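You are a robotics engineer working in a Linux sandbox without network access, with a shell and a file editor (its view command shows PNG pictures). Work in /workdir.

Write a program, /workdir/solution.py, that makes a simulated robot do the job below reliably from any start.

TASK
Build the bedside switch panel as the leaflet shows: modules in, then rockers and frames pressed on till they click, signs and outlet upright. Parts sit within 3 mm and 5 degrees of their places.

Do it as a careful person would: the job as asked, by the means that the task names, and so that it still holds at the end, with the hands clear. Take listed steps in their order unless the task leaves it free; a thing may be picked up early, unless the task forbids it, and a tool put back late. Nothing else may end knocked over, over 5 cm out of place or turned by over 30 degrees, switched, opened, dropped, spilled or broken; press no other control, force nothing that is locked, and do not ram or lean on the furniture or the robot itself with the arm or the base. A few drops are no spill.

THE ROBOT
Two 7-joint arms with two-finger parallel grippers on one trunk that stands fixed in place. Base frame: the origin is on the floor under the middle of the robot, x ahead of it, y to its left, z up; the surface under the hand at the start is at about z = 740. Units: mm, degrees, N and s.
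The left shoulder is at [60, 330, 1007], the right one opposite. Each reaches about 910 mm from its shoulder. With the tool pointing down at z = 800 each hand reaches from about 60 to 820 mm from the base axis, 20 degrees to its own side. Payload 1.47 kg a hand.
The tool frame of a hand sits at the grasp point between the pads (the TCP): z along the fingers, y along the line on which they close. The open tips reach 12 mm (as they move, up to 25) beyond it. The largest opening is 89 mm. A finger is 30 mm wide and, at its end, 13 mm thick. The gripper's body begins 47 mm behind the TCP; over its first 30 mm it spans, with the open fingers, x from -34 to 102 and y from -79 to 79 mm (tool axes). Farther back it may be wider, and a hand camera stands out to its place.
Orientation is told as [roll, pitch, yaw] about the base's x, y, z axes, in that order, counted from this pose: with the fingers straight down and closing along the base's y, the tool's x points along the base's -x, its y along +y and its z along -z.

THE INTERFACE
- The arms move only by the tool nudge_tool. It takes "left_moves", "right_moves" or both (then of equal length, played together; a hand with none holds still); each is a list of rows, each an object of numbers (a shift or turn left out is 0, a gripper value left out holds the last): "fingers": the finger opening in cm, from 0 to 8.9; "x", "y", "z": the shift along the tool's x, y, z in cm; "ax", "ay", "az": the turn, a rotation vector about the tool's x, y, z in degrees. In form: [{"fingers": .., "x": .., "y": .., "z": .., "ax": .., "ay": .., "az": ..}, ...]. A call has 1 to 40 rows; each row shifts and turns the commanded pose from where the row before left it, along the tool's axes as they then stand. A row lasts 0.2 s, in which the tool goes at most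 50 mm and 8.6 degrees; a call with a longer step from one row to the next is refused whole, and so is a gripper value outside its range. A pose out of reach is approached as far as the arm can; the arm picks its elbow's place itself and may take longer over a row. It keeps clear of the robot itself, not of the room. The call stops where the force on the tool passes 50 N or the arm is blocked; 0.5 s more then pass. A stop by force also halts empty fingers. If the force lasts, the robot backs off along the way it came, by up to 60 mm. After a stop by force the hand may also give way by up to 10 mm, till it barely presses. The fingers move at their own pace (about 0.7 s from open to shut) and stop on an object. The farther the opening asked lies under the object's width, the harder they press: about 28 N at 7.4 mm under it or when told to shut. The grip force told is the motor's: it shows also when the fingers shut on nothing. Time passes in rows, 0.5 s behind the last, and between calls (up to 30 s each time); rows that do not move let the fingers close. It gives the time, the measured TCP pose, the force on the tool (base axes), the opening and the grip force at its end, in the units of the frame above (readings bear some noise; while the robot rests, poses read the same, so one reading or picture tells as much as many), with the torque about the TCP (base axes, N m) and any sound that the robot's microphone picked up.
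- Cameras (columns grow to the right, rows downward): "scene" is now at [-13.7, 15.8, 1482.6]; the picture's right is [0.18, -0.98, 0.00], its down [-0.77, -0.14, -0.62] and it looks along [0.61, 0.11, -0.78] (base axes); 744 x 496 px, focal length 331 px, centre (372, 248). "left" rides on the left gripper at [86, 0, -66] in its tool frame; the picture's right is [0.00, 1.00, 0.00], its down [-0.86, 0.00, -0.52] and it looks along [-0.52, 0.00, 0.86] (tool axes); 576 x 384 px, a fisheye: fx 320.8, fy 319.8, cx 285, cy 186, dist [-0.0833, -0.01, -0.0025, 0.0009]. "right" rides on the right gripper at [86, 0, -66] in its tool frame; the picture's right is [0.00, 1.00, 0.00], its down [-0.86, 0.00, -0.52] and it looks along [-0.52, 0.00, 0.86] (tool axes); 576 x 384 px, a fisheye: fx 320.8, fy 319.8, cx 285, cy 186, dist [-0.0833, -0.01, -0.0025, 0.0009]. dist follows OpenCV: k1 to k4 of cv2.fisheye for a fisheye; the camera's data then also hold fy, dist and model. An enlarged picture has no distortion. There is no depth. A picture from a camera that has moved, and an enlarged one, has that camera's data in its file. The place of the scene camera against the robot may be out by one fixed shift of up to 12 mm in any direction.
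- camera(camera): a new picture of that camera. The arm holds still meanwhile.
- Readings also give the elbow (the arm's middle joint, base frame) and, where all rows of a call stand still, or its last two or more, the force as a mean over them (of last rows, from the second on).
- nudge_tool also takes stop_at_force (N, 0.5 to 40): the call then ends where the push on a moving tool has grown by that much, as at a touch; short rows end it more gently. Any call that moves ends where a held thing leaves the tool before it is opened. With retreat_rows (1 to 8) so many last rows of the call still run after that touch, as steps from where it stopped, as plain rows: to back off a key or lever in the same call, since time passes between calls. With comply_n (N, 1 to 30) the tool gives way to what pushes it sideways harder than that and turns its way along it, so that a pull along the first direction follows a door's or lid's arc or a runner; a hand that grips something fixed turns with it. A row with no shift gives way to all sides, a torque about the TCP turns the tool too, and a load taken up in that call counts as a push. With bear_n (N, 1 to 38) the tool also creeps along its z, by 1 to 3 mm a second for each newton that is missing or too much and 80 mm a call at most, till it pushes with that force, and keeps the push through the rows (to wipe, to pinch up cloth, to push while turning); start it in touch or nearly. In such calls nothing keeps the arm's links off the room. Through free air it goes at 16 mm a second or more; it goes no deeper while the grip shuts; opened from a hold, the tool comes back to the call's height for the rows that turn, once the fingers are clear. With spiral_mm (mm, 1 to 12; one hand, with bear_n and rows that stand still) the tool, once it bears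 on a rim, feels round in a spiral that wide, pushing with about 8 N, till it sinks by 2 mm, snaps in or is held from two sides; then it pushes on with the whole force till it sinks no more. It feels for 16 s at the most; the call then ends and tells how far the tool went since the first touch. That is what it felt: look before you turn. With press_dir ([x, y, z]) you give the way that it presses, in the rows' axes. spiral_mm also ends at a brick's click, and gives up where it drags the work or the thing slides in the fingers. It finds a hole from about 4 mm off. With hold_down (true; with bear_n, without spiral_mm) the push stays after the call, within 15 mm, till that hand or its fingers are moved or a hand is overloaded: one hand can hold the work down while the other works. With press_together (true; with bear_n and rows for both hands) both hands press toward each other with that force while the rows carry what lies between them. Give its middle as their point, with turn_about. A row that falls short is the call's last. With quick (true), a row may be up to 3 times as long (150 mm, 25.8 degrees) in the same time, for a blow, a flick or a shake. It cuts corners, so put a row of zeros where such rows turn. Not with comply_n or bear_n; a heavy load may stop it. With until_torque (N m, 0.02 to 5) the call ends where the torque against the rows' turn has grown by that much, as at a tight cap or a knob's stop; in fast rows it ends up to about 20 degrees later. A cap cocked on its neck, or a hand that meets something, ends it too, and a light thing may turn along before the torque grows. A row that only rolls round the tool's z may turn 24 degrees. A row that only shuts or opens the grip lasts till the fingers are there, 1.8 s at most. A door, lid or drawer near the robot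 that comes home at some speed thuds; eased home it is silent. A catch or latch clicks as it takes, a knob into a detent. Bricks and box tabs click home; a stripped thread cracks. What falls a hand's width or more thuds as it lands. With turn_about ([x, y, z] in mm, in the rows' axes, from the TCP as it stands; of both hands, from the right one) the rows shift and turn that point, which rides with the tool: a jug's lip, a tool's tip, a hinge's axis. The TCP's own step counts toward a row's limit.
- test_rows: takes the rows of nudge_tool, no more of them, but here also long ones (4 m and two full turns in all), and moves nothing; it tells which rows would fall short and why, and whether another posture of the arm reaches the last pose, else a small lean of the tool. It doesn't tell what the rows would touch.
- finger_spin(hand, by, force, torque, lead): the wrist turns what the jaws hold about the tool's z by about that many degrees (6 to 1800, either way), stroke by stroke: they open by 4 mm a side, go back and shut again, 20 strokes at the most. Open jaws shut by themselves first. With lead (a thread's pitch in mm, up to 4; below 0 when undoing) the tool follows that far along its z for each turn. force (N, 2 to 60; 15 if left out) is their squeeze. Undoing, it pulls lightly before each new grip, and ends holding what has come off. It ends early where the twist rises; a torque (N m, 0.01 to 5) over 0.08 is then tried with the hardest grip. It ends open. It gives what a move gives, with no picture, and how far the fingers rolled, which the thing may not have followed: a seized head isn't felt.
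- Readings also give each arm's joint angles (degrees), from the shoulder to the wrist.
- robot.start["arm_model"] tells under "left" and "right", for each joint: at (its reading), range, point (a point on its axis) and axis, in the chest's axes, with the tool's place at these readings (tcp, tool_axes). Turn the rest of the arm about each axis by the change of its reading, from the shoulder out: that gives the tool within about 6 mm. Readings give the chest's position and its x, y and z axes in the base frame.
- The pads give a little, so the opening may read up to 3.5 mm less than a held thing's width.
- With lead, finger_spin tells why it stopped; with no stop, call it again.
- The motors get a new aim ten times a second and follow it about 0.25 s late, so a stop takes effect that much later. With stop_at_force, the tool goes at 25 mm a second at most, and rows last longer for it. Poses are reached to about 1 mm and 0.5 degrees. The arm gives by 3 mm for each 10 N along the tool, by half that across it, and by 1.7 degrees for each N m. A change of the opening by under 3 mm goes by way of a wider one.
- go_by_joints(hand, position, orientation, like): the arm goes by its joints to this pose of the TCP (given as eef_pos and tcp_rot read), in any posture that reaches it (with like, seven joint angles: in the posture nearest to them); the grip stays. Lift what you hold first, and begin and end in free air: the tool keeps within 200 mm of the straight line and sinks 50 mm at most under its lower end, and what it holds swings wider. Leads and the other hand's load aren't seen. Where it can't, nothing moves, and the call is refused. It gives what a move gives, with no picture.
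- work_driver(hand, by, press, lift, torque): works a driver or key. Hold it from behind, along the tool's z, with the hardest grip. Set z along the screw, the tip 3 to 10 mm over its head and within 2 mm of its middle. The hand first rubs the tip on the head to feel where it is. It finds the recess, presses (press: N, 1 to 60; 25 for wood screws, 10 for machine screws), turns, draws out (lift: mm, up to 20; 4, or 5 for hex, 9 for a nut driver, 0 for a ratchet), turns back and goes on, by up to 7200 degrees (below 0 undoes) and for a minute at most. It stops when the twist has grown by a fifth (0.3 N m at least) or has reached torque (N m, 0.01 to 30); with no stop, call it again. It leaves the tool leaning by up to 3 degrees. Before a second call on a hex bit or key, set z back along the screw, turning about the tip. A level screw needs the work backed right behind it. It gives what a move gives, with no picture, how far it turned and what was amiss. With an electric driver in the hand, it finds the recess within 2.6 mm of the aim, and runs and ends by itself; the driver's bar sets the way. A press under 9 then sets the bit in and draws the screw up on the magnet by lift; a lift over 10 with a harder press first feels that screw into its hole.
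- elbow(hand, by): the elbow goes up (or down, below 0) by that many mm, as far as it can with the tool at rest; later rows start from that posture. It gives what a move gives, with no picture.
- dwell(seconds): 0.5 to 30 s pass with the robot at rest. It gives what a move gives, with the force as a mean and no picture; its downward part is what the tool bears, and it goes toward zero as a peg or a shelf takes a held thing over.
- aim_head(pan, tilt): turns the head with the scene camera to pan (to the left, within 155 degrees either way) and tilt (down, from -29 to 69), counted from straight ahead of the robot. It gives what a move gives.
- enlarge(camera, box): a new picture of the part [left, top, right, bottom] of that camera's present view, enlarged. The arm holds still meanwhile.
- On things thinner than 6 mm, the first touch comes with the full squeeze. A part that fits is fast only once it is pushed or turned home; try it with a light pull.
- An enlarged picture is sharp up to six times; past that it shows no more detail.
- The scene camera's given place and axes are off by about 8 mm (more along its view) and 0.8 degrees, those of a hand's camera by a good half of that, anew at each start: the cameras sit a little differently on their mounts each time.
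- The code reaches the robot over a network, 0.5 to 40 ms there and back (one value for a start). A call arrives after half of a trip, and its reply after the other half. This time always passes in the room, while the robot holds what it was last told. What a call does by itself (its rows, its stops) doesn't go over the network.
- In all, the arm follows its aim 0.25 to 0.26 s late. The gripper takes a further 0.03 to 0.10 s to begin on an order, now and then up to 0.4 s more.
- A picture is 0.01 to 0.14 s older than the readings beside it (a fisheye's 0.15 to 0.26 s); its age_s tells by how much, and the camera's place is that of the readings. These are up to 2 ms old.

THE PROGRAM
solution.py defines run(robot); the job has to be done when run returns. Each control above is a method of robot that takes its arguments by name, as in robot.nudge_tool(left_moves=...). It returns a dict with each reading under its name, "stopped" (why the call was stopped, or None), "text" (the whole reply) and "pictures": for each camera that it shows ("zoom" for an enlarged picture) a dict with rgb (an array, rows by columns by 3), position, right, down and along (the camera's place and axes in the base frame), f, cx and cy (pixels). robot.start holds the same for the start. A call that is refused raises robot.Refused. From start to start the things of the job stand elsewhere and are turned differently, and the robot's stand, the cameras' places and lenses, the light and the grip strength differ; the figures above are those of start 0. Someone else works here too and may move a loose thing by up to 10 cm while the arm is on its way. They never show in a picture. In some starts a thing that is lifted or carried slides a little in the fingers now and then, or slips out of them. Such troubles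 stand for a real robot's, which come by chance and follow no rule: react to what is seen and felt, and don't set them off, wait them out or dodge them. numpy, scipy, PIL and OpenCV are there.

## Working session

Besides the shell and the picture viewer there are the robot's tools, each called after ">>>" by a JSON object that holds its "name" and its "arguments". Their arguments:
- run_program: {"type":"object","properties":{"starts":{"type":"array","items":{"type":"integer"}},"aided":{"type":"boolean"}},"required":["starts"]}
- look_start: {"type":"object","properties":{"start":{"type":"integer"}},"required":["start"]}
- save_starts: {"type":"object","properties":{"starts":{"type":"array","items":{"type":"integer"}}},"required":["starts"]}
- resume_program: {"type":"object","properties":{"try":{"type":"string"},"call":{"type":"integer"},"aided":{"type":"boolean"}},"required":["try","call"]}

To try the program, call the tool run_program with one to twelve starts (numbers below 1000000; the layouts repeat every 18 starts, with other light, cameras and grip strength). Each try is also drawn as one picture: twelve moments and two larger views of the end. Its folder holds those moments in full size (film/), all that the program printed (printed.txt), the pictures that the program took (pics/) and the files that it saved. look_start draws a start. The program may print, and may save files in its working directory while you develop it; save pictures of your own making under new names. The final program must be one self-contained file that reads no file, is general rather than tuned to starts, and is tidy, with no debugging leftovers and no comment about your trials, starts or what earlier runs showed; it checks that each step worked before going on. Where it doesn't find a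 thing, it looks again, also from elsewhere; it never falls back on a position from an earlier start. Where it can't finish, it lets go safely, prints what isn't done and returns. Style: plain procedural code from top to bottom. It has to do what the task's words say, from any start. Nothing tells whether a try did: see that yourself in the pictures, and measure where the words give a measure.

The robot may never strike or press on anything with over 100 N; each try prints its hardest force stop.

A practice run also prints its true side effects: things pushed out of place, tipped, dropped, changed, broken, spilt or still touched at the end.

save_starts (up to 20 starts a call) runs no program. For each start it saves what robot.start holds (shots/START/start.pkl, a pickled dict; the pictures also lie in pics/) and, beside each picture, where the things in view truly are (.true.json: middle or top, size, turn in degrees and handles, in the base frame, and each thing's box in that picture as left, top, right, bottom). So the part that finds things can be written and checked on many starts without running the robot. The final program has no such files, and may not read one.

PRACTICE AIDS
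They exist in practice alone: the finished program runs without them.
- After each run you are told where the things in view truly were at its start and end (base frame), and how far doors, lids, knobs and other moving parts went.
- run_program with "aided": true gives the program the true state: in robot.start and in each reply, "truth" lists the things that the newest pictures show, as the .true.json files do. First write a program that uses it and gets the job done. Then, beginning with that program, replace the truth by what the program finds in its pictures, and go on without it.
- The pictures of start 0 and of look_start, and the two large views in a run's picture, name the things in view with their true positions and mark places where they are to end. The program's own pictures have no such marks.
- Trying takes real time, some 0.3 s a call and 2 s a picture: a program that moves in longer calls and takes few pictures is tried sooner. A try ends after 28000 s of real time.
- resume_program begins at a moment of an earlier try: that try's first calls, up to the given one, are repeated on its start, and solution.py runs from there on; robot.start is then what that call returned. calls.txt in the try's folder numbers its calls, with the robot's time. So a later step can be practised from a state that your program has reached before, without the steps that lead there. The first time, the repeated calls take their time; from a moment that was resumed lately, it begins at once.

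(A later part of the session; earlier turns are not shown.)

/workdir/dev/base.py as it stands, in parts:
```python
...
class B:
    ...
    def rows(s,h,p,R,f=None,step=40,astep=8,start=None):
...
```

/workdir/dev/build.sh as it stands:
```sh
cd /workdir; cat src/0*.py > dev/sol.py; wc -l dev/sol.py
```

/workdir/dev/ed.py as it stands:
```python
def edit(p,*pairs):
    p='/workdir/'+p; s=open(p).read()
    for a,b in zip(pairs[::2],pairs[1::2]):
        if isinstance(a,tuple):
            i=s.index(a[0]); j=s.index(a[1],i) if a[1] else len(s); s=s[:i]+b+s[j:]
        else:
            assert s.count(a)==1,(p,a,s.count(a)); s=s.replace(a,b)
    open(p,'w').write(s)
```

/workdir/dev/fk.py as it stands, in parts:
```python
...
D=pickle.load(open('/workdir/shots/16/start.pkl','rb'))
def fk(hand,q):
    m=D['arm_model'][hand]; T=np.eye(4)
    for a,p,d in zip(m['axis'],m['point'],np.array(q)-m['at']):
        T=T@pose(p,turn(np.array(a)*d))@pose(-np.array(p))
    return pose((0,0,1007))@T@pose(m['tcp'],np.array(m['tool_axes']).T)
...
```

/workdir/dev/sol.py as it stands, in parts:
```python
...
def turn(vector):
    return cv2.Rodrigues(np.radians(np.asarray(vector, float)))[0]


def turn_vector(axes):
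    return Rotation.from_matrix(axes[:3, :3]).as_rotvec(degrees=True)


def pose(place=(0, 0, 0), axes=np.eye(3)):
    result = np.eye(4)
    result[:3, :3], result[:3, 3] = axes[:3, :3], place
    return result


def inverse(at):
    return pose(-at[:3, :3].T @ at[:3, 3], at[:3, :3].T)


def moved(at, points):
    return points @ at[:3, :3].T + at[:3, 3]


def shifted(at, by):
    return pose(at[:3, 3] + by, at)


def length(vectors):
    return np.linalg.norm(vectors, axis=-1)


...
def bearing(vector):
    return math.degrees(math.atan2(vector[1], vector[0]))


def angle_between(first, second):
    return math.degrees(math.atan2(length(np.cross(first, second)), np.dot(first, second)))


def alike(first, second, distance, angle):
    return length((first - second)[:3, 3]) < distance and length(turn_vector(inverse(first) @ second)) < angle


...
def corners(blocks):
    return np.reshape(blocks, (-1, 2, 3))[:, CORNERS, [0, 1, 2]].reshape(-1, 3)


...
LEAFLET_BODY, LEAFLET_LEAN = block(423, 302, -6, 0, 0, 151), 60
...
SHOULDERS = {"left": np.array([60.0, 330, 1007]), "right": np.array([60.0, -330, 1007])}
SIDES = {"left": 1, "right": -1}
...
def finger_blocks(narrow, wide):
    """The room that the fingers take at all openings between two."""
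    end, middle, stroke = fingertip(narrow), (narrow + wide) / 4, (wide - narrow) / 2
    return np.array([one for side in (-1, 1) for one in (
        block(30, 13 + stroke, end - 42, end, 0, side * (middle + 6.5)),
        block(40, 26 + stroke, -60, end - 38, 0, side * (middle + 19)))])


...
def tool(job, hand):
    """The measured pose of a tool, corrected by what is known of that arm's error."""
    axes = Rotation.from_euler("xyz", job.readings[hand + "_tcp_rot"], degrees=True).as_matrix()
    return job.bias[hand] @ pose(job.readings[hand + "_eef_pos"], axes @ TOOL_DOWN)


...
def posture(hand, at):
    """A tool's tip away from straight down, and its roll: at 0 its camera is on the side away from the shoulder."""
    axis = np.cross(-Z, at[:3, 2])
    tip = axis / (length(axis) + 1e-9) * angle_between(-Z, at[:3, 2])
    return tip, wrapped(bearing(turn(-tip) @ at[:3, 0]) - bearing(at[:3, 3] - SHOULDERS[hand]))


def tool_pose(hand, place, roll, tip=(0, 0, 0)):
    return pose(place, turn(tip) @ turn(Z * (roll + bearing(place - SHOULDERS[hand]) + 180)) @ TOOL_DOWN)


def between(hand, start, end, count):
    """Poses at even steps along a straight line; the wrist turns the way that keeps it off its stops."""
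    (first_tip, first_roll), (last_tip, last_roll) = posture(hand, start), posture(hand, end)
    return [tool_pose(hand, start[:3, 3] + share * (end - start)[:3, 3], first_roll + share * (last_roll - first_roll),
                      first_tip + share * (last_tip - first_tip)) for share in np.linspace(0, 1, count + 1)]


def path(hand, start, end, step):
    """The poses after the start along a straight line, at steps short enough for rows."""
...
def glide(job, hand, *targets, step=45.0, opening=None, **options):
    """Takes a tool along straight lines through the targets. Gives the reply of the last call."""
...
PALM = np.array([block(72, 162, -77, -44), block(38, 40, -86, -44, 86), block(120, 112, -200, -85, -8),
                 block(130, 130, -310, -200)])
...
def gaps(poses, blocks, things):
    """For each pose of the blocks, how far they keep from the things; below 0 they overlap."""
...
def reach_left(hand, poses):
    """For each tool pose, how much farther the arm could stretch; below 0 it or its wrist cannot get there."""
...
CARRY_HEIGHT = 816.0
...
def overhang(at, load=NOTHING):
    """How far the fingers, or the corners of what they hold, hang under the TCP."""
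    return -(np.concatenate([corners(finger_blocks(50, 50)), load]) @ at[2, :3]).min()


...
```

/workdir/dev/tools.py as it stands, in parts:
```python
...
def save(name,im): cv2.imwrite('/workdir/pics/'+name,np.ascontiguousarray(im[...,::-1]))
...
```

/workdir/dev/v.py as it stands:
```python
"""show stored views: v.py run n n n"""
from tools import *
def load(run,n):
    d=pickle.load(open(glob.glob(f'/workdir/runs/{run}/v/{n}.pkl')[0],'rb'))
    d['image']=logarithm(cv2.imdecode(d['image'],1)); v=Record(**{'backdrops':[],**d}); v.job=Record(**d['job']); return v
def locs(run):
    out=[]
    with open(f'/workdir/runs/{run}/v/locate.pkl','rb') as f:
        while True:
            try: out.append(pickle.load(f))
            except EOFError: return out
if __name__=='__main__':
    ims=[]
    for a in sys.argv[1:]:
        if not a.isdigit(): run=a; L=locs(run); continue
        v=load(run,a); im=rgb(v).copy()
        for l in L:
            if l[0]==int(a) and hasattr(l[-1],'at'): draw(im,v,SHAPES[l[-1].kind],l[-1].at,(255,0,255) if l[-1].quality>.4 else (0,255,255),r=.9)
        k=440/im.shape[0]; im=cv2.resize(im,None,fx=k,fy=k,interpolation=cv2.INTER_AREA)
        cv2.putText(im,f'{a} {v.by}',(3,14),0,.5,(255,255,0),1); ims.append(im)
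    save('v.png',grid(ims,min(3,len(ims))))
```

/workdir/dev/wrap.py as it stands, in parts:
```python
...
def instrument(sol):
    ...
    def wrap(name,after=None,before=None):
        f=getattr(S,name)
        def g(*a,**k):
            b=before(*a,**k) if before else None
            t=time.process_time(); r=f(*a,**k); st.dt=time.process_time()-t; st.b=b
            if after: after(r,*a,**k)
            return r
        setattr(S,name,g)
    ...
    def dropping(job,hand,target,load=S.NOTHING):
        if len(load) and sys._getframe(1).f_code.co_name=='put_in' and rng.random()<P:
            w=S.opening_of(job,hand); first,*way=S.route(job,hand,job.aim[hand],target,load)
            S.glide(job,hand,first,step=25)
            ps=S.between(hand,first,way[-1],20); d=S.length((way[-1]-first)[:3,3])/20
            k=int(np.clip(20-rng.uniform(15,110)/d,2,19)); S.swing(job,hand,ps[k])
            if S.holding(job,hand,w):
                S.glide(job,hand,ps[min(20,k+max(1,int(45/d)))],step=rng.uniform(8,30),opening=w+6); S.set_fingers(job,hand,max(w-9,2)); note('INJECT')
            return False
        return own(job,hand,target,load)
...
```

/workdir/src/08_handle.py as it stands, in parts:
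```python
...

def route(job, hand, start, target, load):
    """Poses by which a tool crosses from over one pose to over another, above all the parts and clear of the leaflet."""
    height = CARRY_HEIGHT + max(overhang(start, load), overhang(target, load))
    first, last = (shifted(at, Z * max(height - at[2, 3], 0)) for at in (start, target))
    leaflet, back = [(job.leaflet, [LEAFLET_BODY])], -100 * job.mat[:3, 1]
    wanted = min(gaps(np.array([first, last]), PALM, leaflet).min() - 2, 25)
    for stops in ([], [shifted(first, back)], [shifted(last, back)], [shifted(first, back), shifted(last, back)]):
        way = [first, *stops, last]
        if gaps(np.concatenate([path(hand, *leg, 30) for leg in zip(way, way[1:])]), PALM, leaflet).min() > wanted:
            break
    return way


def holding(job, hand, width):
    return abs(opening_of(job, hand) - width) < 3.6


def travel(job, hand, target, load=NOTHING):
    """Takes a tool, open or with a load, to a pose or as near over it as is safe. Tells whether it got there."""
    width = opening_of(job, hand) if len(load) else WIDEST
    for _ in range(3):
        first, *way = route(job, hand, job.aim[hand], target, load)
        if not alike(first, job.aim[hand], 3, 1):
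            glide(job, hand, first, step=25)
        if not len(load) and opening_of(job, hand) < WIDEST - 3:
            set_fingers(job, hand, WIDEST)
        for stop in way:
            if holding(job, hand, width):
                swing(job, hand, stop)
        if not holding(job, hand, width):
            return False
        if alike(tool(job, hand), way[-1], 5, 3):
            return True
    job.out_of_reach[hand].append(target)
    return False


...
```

View /workdir/runs/024_start25/film.png

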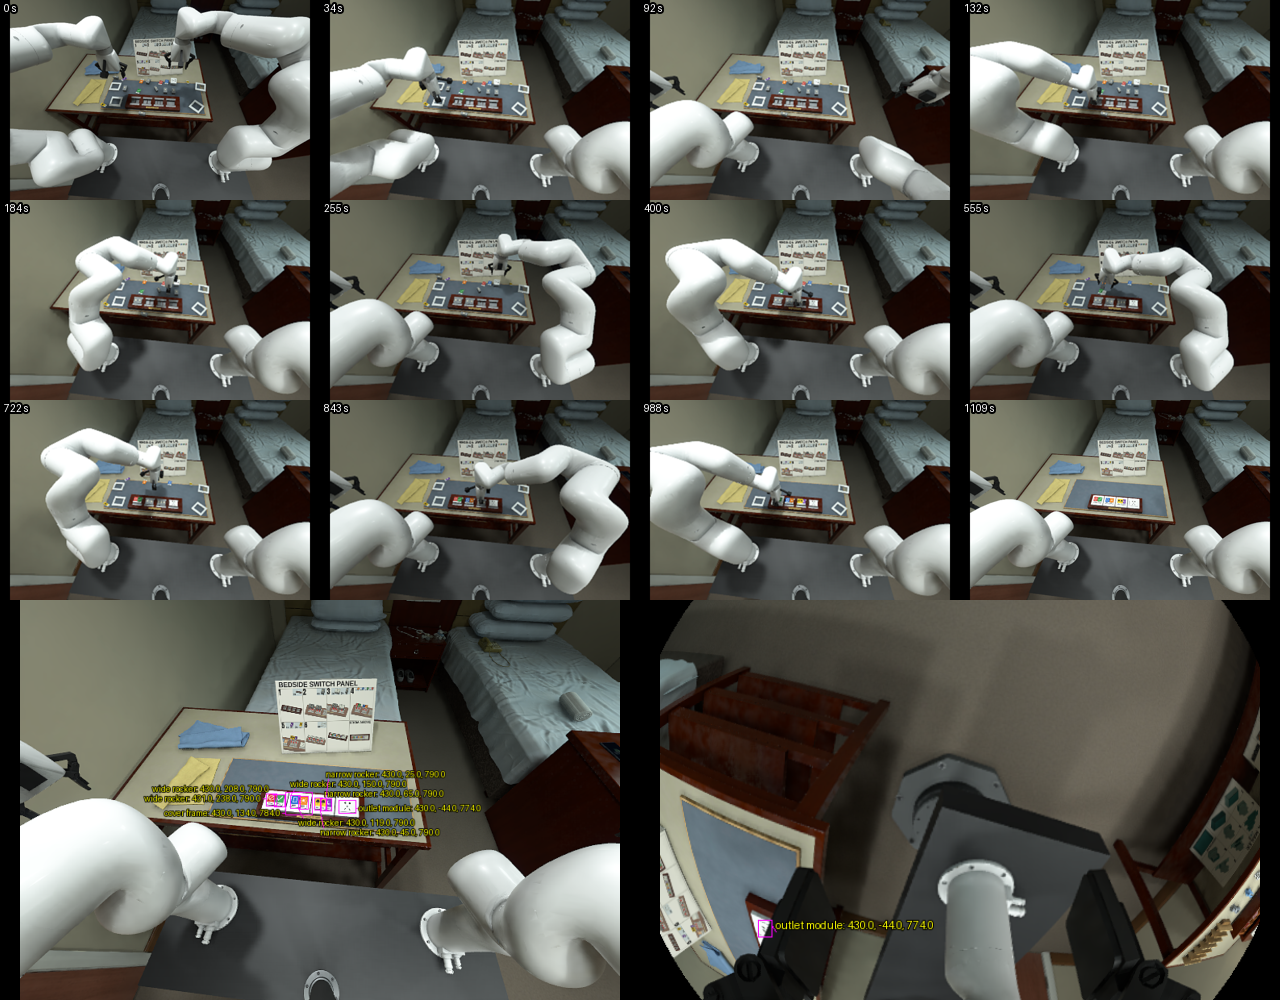

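```bash
cd /workdir; grep -n "c49[0-9] \|c50[0-9] \|c48[5-9] " runs/023_start6/log.txt | cut -c1-260; ls runs/023_start6 runs/024_start25
```

```text
338: 720.1 c488 NOTE INJECT
339: 720.1 c488 NOTE DROP narrow module [330.6 -74.3 863.7] y90 u[   0    0 -100]
340: 723.9 c492   locate v 72 narrow module 1 reach 80 -> narrow module [409.1  -1.4 790.9] y-177 u[-99  -1 -12] q0.27 a0.23 2.2s
341: 723.9 c492   locate v 72 narrow module 1 reach 80 -> narrow module [348.7 -56.1 786.8] y-70 u[  -7 -100    6] q0.73 a1.00 2.9s
342: 723.9 c492  examine True narrow module [348.7 -56.1 786.8] y-70 u[  -7 -100    6] moved [18.  18.1  8.8]
343: 723.9 c492  plan narrow module right w48/58  roll-135 tilt-28 -> roll15 tilt51 [531.5 153.2 750. ] y61 u[  0   0 100] 0.8s
344: 734.3 c495   locate v 73 narrow module 1 reach 14 -> narrow module [348.6 -55.6 786.9] y-91 u[  -9 -100    4] q0.55 a0.98 1.3s
345: 734.3 c495  examine True narrow module [348.6 -55.6 786.9] y-91 u[  -9 -100    4] moved [-0.1  0.6  0.1]
346: 734.3 c495  plan narrow module right w48/58  roll-136 tilt-28 -> roll15 tilt52 [531.5 153.2 750. ] y61 u[  0   0 100] 0.5s
347: 739.6 c498    lower left 0.7 xy [-0.2  0.6]
348: 740.6 c499  take True off [-0.1  0.6  0.9] op 48.6
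349: 743.8 c501     go_by_joints ['stops so far: 1, the hardest at 50 N', 'stopped (right hand): the force on the tool passed its limit at 50 N (the readings are from after the stop)'] F [1.0, 0.4, 0.5] op 49.5
350: 743.8 c501 NOTE stopped (right hand): the force on the tool passed its limit at 50 N (the readings are fro
351: 744.7 c502     nudge_tool ['stops so far: 1, the hardest at 50 N'] F [-0.6, -0.3, -0.3] op 49.5
352: 746.9 c503     go_by_joints ['stops so far: 1, the hardest at 50 N'] F [0.5, -0.2, -1.0] op 49.5
353: 748.8 c504     go_by_joints ['stops so far: 1, the hardest at 50 N'] F [0.9, 0.5, -0.5] op 49.5
354: 752.3 c505     nudge_tool ['stops so far: 1, the hardest at 50 N'] F [1.1, -0.6, -1.1] op 49.5
355: 752.3 c505    lower left 0.4 xy [-0.5 -0. ]
356: 753.9 c506     nudge_tool ['stops so far: 1, the hardest at 50 N', 'stopped in row 6 (right hand): TOUCH'] F [-0.3, -0.1, 1.4] op 49.5
357: 753.9 c506    lower left 7.4 xy [ 0.  -0.1]
358: 754.9 c507     nudge_tool ['stops so far: 1, the hardest at 50 N'] F [0.9, -0.6, 0.0] op 62.2
359: 756.0 c508     nudge_tool ['stops so far: 1, the hardest at 50 N'] F [1.1, 0.6, -0.5] op 62.2
360: 756.0 c508  put down narrow module [531.5 153.2 750. ] y61 u[  0   0 100]
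361: 756.0 c508  plan narrow module right w48/60  roll15 tilt-0 -> roll47 tilt0 SEAT 0.2s
362: 756.9 c509     nudge_tool ['stops so far: 1, the hardest at 50 N'] F [0.5, 0.2, 1.0] op 62.2
runs/023_start6:
__pycache__
calls.txt
film
film.png
log.txt
notes.txt
pics
printed.txt
sol_used.py
solution.py
v

runs/024_start25:
calls.txt
film
film.png
pics
printed.txt
solution.py
```

```bash
cd /workdir; cat dev/fk.py; cat dev/tools.py; ls shots | head -30; grep -l "fk" dev/*.py
```

```text
from tools import *
D=pickle.load(open('/workdir/shots/16/start.pkl','rb'))
def fk(hand,q):
    m=D['arm_model'][hand]; T=np.eye(4)
    for a,p,d in zip(m['axis'],m['point'],np.array(q)-m['at']):
        T=T@pose(p,turn(np.array(a)*d))@pose(-np.array(p))
    return pose((0,0,1007))@T@pose(m['tcp'],np.array(m['tool_axes']).T)
def ik(hand,at,like):
    r=least_squares(lambda q:np.r_[(fk(hand,q)-at)[:3,3],turn_vector(inverse(fk(hand,q))@at)*5,(q-like)*.02],like); return r.x
if __name__=='__main__':
    for h in SIDES:
        for q in ([0,0,0,90,0,90,0],[0,0,0,0,0,0,0],[0,0,0,180,0,0,0]): print(h,q,show(fk(h,q)))
    m=D['arm_model']['left']; P=np.array(m['point']); print(length(P[3]-P[1]),length(P[5]-P[3]),length(P[6]-P[5]))
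import sys,glob,pickle,json,time
sys.path.insert(0,'/workdir/dev')
from sol import *
np.set_printoptions(suppress=True,precision=2,linewidth=170)
def scene(s):
    out,_=pickle.load(open(glob.glob(f'/workdir/runs/01[123]_start{s}/scene.pkl')[0],'rb'))
    tiles=out[1:]
    return stitched(view_of(out[0]),[view_of(t) for t in tiles])
def rgb(view,gain=0): return np.nan_to_num(np.exp(view.image+gain)-20).clip(0,255).astype(np.uint8)
def draw(im,view,thing,at,col=(255,0,255),k=1,r=1):
    ok=in_sight(view,thing,at,thing.points)
    for u in project(view,moved(at,thing.points[ok])): cv2.circle(im,tuple(np.round(((u+.5)*k-.5)*16).astype(int).clip(-1e6,1e6).astype(int).tolist()),int(r*16),col,-1,cv2.LINE_AA,4)
def save(name,im): cv2.imwrite('/workdir/pics/'+name,np.ascontiguousarray(im[...,::-1]))
def grid(ims,cols):
    h=max(i.shape[0] for i in ims);w=max(i.shape[1] for i in ims); W=np.zeros((h*((len(ims)+cols-1)//cols),w*cols,3),np.uint8)
    for k,i in enumerate(ims): W[k//cols*h:k//cols*h+i.shape[0],k%cols*w:k%cols*w+i.shape[1]]=i
    return W
def truth(s):
    out=[]
    for c in ('scene','left','right'):
        for t in json.load(open(f'/workdir/shots/{s%18}/pics/000_{c}.true.json'))['things']:
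            if not any(o['name']==t['name'] and o['centre']==t['centre'] for o in out): out.append(t)
    return out
def show(at): return f"{np.round(at[:3,3],1)} yaw {bearing(at[:3,0]):.1f} up {np.round(at[:3,2],2)}"
def aligned(s):
    v=scene(s); P,_=rough_panel(v)
    Q=fit(PANEL,P,[v],(8,6,4,3),(10,10,12,1,1,4)); Q=fit(PANEL,Q,[v],(2,1.5,1),(10,10,12,1,1,4))
    K=pose([Q[0,3],Q[1,3],PANEL_TOP],turn(Z*-90)); v.eye=K@inverse(Q)@v.eye
    return v,K
def lines_shape(lines,counts,blocks=()):
    P=[];W=[];S=[]
    for (a,b),n in zip(lines,counts):
        a=np.array(a,float);b=np.array(b,float)
        P+=[a+(b-a)*(k+.5)/n for k in range(n)];W+=[(b-a)/length(b-a)]*n;S+=[length(b-a)/n]*n
    return Record(points=np.array(P),ways=np.array(W),shares=np.array(S),blocks=np.array(blocks).reshape(-1,2,3),corners=np.zeros((1,3)))
def rect(x0,x1,y0,y1,z): return [[(x0,y0,z),(x1,y0,z)],[(x0,y1,z),(x1,y1,z)],[(x0,y0,z),(x0,y1,z)],[(x1,y0,z),(x1,y1,z)]]
def fit_dims(fn,d0,cases,radii,sig=3,spacing=4):
    """fn(d)->(lines,blocks); cases=[(view,pose)] with fixed poses"""
    d=np.array(d0,float); counts=[max(1,round(length(np.subtract(b,a))/spacing)) for a,b in fn(d)[0]]
    for r in radii:
        sh=lines_shape(fn(d)[0],counts,fn(d)[1]); obs=[]
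        for v,at in cases:
            p,n,w=match_edges(v,sh,at,r); idx=length(p[:,None]-sh.points).argmin(1) if len(p) else np.zeros(0,int); obs.append((idx,n,w))
        def res(e):
            P=lines_shape(fn(e)[0],counts).points
            return np.concatenate([((moved(at,P[i])-v.eye[:3,3])*n).sum(1)*np.sqrt(w/spacing) for (v,at),(i,n,w) in zip(cases,obs)]+[(e-d0)/sig*.2])
        d=least_squares(res,d,loss='cauchy',f_scale=r/3).x
    return d,np.median(np.abs(res(d)))
def prepared(s):
    v=scene(s); v.eye,K=pickle.load(open(f'/tmp/al{s}.pkl','rb'))
    pts=np.array([(x+dx,y,0.) for x in BAYS for y in (-30,30) for dx in (-20,0,20)])
    v.white=np.nanmedian(sample(v.image,project(v,moved(K,pts))[None])[0],0)
    return v,Record(panel=K,mat=K@pose((0,82.4,-28)))
def logged(z): return Record(**{**z,'image':logarithm(z['image'])})
0
1
10
1000
11
12
13
14
15
16
17
18
2
3
32
4
5
54321
6
7
8
9
dev/fk.py
dev/t12.py
```

```bash
cd /workdir/dev; cat > t35.py <<'EOF'
from fk import *
import sol
def ik2(hand,at,like):
    rng=np.array(D['arm_model'][hand]['range'],float); like=np.array(like,float)
    f=lambda q,w:np.r_[(fk(hand,q)-at)[:3,3],turn_vector(inverse(fk(hand,q))@at)*5,(q-like)*w]
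    q=np.clip(like,rng[:,0]+1,rng[:,1]-1)
    for w in (1,.2,.03): q=least_squares(f,q,args=(w,),bounds=rng.T,xtol=1e-3,ftol=1e-3).x
    return q,length(f(q,0)[:6])
def up(hand,t): s=SIDES[hand]; return [-s*bearing(t[:3,3]-SHOULDERS[hand]),0,0,130,0,30,s*posture(hand,t)[1]]
PTS=np.concatenate([corners(finger_blocks(50,50)),corners(PALM[:2])])
def lowest_on(hand,stops):
    qs=[ik2(hand,s,up(hand,s)) for s in stops]
    if max(e for q,e in qs)>3: return None
    return min(moved(fk(hand,a+(b-a)*u),PTS)[:,2].min() for (a,_),(b,_) in zip(qs,qs[1:]) for u in np.linspace(0,1,9)),[q.round() for q,_ in qs]
def stages(hand,a,b,mode):
    (ta,ra),(tb,rb)=posture(hand,a),posture(hand,b)
    c=max(length((b-a)[:3,3])/230,angle_between(a[:3,2],b[:3,2])/25,1)
    if mode==1: c=max(c,length(turn_vector(inverse(a)@b))/45*(max(length(ta),length(tb))>10))
    if mode==2: c=max(c,length(ta-tb)/15)
    return between(hand,a,b,math.ceil(c))
def mk(hand,p,roll,tilt): return tool_pose(hand,np.array(p,float),roll)@pose(axes=turn(Y*tilt))
def ends(a,b):
    h=CARRY_HEIGHT+max(overhang(a),overhang(b)); return [shifted(x,Z*(h-x[2,3])) for x in (a,b)]
if __name__=='__main__':
    print(D['arm_model']['right']['range'])
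    a,b=ends(mk('right',(349,-56,800),-136,-28),mk('right',(531,153,800),15,52))
    for m in (0,1,2):
        s=stages('right',a,b,m); r=lowest_on('right',s); print(m,len(s)-1,r and r[0]); print(np.array(r[1]) if r else None)
        print([round(moved(x,PTS)[:,2].min()) for x in s])
EOF
python3 t35.py
```

```text
[[-175.0, 175.0], [-116.0, 118.0], [-175.0, 175.0], [-3.0, 181.0], [-175.0, 175.0], [-95.0, 178.0], [-175.0, 175.0]]
0 2 747.4102341715997
[[ 50.  -8. -11. 154.  53.  24.  84.]
 [-20.  28.  58. 141. -14.  -7.  58.]
 [ 15.  41.  27. 116. -20. -21. -10.]]
[816, 801, 817]
1 4 752.4991898281837
[[ 50.  -8. -11. 154.  53.  24.  84.]
 [ 41.   3.   2. 143.  72.  19.  31.]
 [-20.  28.  58. 141. -14.  -7.  58.]
 [  1.  33.  39. 129. -20. -15.  27.]
 [ 15.  41.  27. 116. -20. -21. -10.]]
[816, 803, 801, 801, 817]
2 2 747.4102341715997
[[ 50.  -8. -11. 154.  53.  24.  84.]
 [-20.  28.  58. 141. -14.  -7.  58.]
 [ 15.  41.  27. 116. -20. -21. -10.]]
[816, 801, 817]
```

```bash
cd /workdir/dev; cat > t36.py <<'EOF'
from t35 import *
rng=np.random.default_rng(int(sys.argv[1])); rows=[]
t0=time.time()
while time.time()-t0<240:
    h=rng.choice(['left','right'])
    ts=[rng.choice([0,0,0,0,-28,-14,14,28,42,55]) for _ in range(2)]
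    ps=[mk(h,(rng.uniform(330,760),SIDES[h]*rng.uniform(-250,450),790),rng.uniform(-140,140),t) for t in ts]
    if reach_left(h,np.array(ps)).min()<0: continue
    a,b=ends(*ps); s=stages(h,a,b,0); r=lowest_on(h,s)
    if r is None: continue
    line=min(moved(x,PTS)[:,2].min() for x in between(h,a,b,12))
    (ta,ra),(tb,rb)=posture(h,a),posture(h,b)
    rows.append((ts[0],ts[1],ra,rb,length((a-b)[:3,3]),line,r[0]))
np.save(f'/tmp/dips{sys.argv[1]}.npy',rows)
EOF
export OMP_NUM_THREADS=1; python3 t36.py 1 & python3 t36.py 2; wait; python3 -c "
import numpy as np
np.set_printoptions(suppress=True,precision=0,linewidth=150)
R=np.concatenate([np.load(f'/tmp/dips{k}.npy') for k in (1,2)]); print(len(R))
m=np.abs(R[:,:2]).max(1)
for t in (0,14,28,42,55):
    k=R[m==t]; print(t,len(k),'line',np.percentile(k[:,5],[0,5,50]),'joint',np.percentile(k[:,6],[0,2,5,20,50]))
print(R[np.argsort(R[:,6])[:25]])
k=R[m<=14]; print(k[np.argsort(k[:,6])[:10]])
"
```

```text
1262
0 283 line [816. 816. 816.] joint [816. 816. 816. 816. 816.]
14 377 line [810. 811. 814.] joint [810. 810. 811. 813. 814.]
28 481 line [804. 807. 812.] joint [803. 804. 806. 808. 811.]
42 83 line [802. 804. 810.] joint [763. 777. 782. 794. 804.]
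55 38 line [799. 800. 810.] joint [760. 765. 768. 785. 795.]
[[  28.   55.  -61.    1.  155.  813.  760.]
 [   0.   42.  112.   31.  430.  806.  763.]
 [  55.    0.   25.   23.  262.  811.  767.]
 [  14.   55.  101.   20.  445.  811.  768.]
 [   0.   55. -124.   17.  342.  799.  775.]
 [   0.   55.  -57.  -14.  390.  810.  776.]
 [   0.   42.   60.  -26.   78.  808.  776.]
 [ -28.   42.   11.  -27.  359.  808.  777.]
 [  28.   55.  -53.  -22.  124.  813.  777.]
 [  14.   42.    5.   31.  428.  811.  778.]
 [  55.   42.   17.  -28.  261.  814.  780.]
 [   0.   42.   53.   20.  420.  809.  781.]
 [  55.  -28.  -18.  140.  402.  800.  784.]
 [ -14.   55.  102.  -22.  306.  799.  786.]
 [   0.   55. -109.  -13.  129.  804.  786.]
 [  55.    0.   22.  -44.  127.  805.  786.]
 [  42.  -28.  -31.  -57.  276.  816.  786.]
 [ -28.   42.   55.   22.  231.  814.  787.]
 [  14.   42.  111.   23.  274.  809.  787.]
 [  55.  -14.   -8.  -64.  282.  810.  789.]
 [  55.  -28.  -20.  -65.  364.  815.  789.]
 [  28.   55.   34.   10.  473.  815.  789.]
 [  55.    0.  -12.   44.  172.  806.  791.]
 [  55.  -28.   18.  112.  240.  801.  791.]
 [ -28.   42.   36.  -24.  272.  806.  792.]]
[[ -14.   14.  -16.  128.  152.  811.  810.]
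 [  14.  -14.   93.  -50.   57.  810.  810.]
 [  14.  -14.  -27.  106.  138.  810.  810.]
 [  14.  -14.   86.  -25.   78.  811.  810.]
 [  14.  -14. -121.   17.  362.  810.  810.]
 [ -14.   14. -117.   35.  245.  810.  810.]
 [  14.  -14.   60. -131.  431.  810.  810.]
 [  14.  -14.    9. -111.  137.  811.  810.]
 [  14.  -14.  103.  -57.  118.  810.  810.]
 [ -14.   14. -128.    6.  420.  810.  810.]]
```

```bash
cd /workdir/dev; cat > t37.py <<'EOF'
import t35
from t35 import *
def lean_out(h,t):
    o=(t[:3,3]-SHOULDERS[h])*[1,1,0]; return np.degrees(np.arcsin(t[:3,2]@o/length(o)))
def up2(hand,t): s=SIDES[hand]; return [-s*bearing(t[:3,3]-SHOULDERS[hand]),0,0,130,0,30-lean_out(hand,t),s*posture(hand,t)[1]]
cases=[('right',(349,-56,800),-136,-28,(531,153,800),15,52)]
rng=np.random.default_rng(5)
while len(cases)<40:
    h=rng.choice(['left','right']); c=[h]
    for t in (rng.choice([0,0,0,-28,-14,14,28,42,55]),rng.choice([42,55])): c+=[(rng.uniform(330,760),SIDES[h]*rng.uniform(-250,450),790),rng.uniform(-140,140),t]
    if reach_left(h,np.array([mk(h,*c[1:4]),mk(h,*c[4:])])).min()>0: cases.append(c)
old=t35.up
for name,u in (('old',old),('new',up2)):
    t35.up=u; out=[]
    for c in cases:
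        a,b=ends(mk(c[0],*c[1:4]),mk(c[0],*c[4:])); r=lowest_on(c[0],stages(c[0],a,b,0)); out.append(r[0] if r else np.nan)
        if c is cases[0] or c is cases[1]: print(np.array(r[1]))
    print(name,np.round(out).astype(int))
EOF
python3 t37.py
```

```text
[[ 50.  -8. -11. 154.  53.  24.  84.]
 [-20.  28.  58. 141. -14.  -7.  58.]
 [ 15.  41.  27. 116. -20. -21. -10.]]
[[-24.  27.   5. 102.  17.  73.  35.]
 [  5.   9.   4. 132.  44.  35.  -1.]
 [ 20.  20.  16. 135.  -7. -12.  34.]
 [ 93.  56. -43. 102.  17. -12.  31.]]
old [747 743 797 806 804 800 799 805 775 809 779 800 778 809 791 804 815 807 814 808 808 809 810 807 781 812 806 784 798 801 806 800 805 796 804 804 773 809 804 761]
[[ 51.  -8. -12. 154.  53.  24.  84.]
 [-20.  28.  58. 141. -14.  -7.  58.]
 [ 16.  41.  26. 116. -22. -22.  -8.]]
[[-23.  27.   5. 102.  17.  73.  35.]
 [  4.   9.   5. 132.  43.  35.  -1.]
 [ 20.  20.  16. 135.  -7. -12.  34.]
 [ 93.  56. -43. 102.  17. -12.  31.]]
new [747 743 801 806 804 800 799 806 799 809 781 800 779 809 791 804 815 807 814 808 808 809 810 807 780 812 806 785 799 801 807 800 805 796 804 804 742 809 802 804]
```

```bash
cd /workdir/dev; python3 - <<'EOF'
from ed import edit
edit('src/08_handle.py',('def route(','def holding('),'''def raised(at, height):
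    return shifted(at, Z * max(height - at[2, 3], 0))


def route(job, hand, start, target, height):
    """Poses by which a tool crosses from over one pose to over another, clear of the leaflet.

    If it is much tilted at an end it crosses higher, since the arm then changes its posture and dips."""
    steep = max(start[2, 2], target[2, 2]) > -0.85
    first, last = (raised(at, height + 60 * steep) for at in (start, target))
    leaflet, back = [(job.leaflet, [LEAFLET_BODY])], -100 * job.mat[:3, 1]
    wanted = min(gaps(np.array([first, last]), PALM, leaflet).min() - 2, 25)
    for stops in ([], [shifted(first, back)], [shifted(last, back)], [shifted(first, back), shifted(last, back)]):
        way = [first, *stops, last]
        if gaps(np.concatenate([path(hand, *leg, 30) for leg in zip(way, way[1:])]), PALM, leaflet).min() > wanted:
            break
    return way


''',
'''        first, *way = route(job, hand, job.aim[hand], target, load)
''','''        height = CARRY_HEIGHT + max(overhang(job.aim[hand], load), overhang(target, load))
        first, *way = route(job, hand, job.aim[hand], target, height)
''',
'''        if not holding(job, hand, width):
            return False
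        if alike(tool(job, hand), way[-1], 5, 3):
            return True
''','''        end = raised(target, height)
        if holding(job, hand, width) and end[2, 3] < way[-1][2, 3] - 1 and alike(tool(job, hand), way[-1], 30, 10):
            glide(job, hand, end, step=25)
        if not holding(job, hand, width):
            return False
        if alike(tool(job, hand), end, 5, 3):
            return True
''')
edit('dev/wrap.py','first,*way=S.route(job,hand,job.aim[hand],target,load)','first,*way=S.route(job,hand,job.aim[hand],target,S.CARRY_HEIGHT+max(S.overhang(job.aim[hand],load),S.overhang(target,load)))')
EOF
sh build.sh; python3 v.py 023_start1 28 29 30 31 32 33 51 52 58; grep -n "v 2[89] \|v 3[0-3] \|v 5[12] \|v 58 " ../runs/023_start1/log.txt | cut -c1-200
```

```text
1804 dev/sol.py
112: 280.3 c190   locate v 28 frame 1 reach 10 -> frame [ 493.6 -222.8  749.9] y10 u[  0   0 100] q0.74 a0.97 1.0s
113: 280.3 c190   locate v 28 frame 1 reach 10 -> frame [ 659.9 -287.5  749.7] y-0 u[  0   0 100] q0.80 a0.91 1.7s
114: 280.3 c190   locate v 28 wide module 1 reach 14 -> wide module [ 586.5 -239.1  766.8] y83 u[-99 -15  -2] q0.32 a0.60 0.8s
115: 280.3 c190   locate v 28 wide module 2 reach 15 -> wide module [ 556.8 -250.3  774.3] y-81 u[99 15  0] q0.43 a0.71 1.6s
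116: 280.3 c190   locate v 28 wide module 1 reach 80 -> wide module [ 509.  -225.6  783.8] y8 u[ 30   9 -95] q0.54 a0.70 3.3s
118: 292.0 c193   locate v 29 wide module 1 reach 14 -> wide module [ 548.  -245.3  767.2] y122 u[99 16 -3] q0.37 a0.53 0.7s
119: 292.0 c193   locate v 29 wide module 2 reach 15 -> wide module [ 548.  -245.3  767.2] y122 u[99 16 -3] q0.37 a0.53 1.6s
120: 292.0 c193   locate v 29 wide module 1 reach 80 -> wide module [ 500.3 -218.7  784.7] y-80 u[ -4  11 -99] q0.45 a0.50 2.7s
122: 302.4 c197   locate v 30 wide module 1 reach 14 -> wide module [ 557.4 -251.3  775. ] y-82 u[99 15 -1] q0.26 a0.76 0.8s
123: 302.4 c197   locate v 30 wide module 2 reach 15 -> wide module [ 548.7 -252.6  776.4] y99 u[99 16 -6] q0.46 a0.79 1.9s
124: 302.4 c197   locate v 30 wide module 1 reach 80 -> wide module [ 653.6 -277.1  774.6] y89 u[  7 -30 -95] q0.35 a0.57 3.7s
129: 314.3 c210   locate v 31 wide module 2 reach 20 -> wide module [ 549.7 -248.6  774. ] y-87 u[100   5   2] q0.23 a0.54 1.6s
130: 314.3 c210   locate v 31 wide module 2 reach 20 -> wide module [ 550.6 -249.6  774. ] y-86 u[100   7   1] q0.27 a0.58 1.1s
131: 314.3 c210   locate v 31 wide module 2 reach 20 -> wide module [ 550.3 -249.5  773.9] y-86 u[100   7   2] q0.27 a0.57 1.3s
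132: 314.3 c210   locate v 31 wide module 2 reach 20 -> narrow module [567.9 382.8 753.6] y90 u[ -6 -30  95] q-0.21 a0.35 1.1s
133: 314.3 c210   locate v 31 wide module 2 reach 20 -> narrow module [413.1 281.8 783.6] y-179 u[ 35   7 -93] q0.01 a0.40 1.9s
135: 314.3 c210 NOTE stock v 31 missing ['wide module']
136: 330.5 c215   locate v 32 wide module 2 reach 20 -> wide module [ 550.8 -252.4  774.5] y100 u[99 17  0] q0.54 a0.87 1.3s
138: 330.5 c215 NOTE stock v 32 missing []
140: 335.7 c218   locate v 33 wide module 1 reach 14 -> wide module [ 549.5 -251.1  774.5] y99 u[99 16  1] q0.42 a0.67 1.0s
141: 335.7 c218   locate v 33 wide module 2 reach 15 -> wide module [ 553.9 -250.6  770.3] y-81 u[97 16 16] q0.46 a0.74 1.9s
142: 335.7 c218   locate v 33 wide module 1 reach 80 -> wide module [ 549.5 -251.1  774.5] y99 u[99 16  1] q0.41 a0.67 3.0s
223: 516.2 c357   locate v 51 narrow module 1 reach 80 -> narrow module [559.7 138.6 790.7] y-172 u[-99   0 -11] q0.38 a0.23 2.3s
224: 516.2 c357   locate v 51 narrow module 1 reach 80 -> narrow module [397.6 104.9 743.5] y-0 u[39 -3 92] q0.31 a0.54 2.4s
226: 524.0 c360   locate v 52 narrow module 1 reach 80 -> narrow module [563.6 172.6 761.7] y-121 u[  3 100  -5] q0.35 a0.51 2.2s
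227: 524.0 c360   locate v 52 narrow module 1 reach 80 -> narrow module [560.3 166.6 784.8] y-55 u[ 8 98 18] q0.27 a0.62 2.3s
260: 588.8 c400   locate v 58 wide module 2 reach 20 -> wide module [558.4 169.5 791.8] y100 u[  2 100   4] q0.37 a0.59 1.8s
261: 588.8 c400   locate v 58 wide module 2 reach 20 -> narrow module [587.5 413.4 750.4] y-0 u[ -5   0 100] q0.25 a0.44 1.4s
262: 588.8 c400   locate v 58 wide module 2 reach 20 -> narrow module [561.  170.3 758.4] y87 u[-3 97 24] q0.29 a0.37 1.9s
263: 588.8 c400   locate v 58 wide module 2 reach 20 -> narrow module [666.4 293.7 774.5] y123 u[84 55  1] q-0.18 a0.31 1.6s
264: 588.8 c400   locate v 58 wide module 2 reach 20 -> narrow module [666.4 326.8 765.7] y-41 u[50 58 65] q-0.35 a0.19 1.8s
266: 588.8 c400 NOTE stock v 58 missing ['narrow module', 'narrow module']
```

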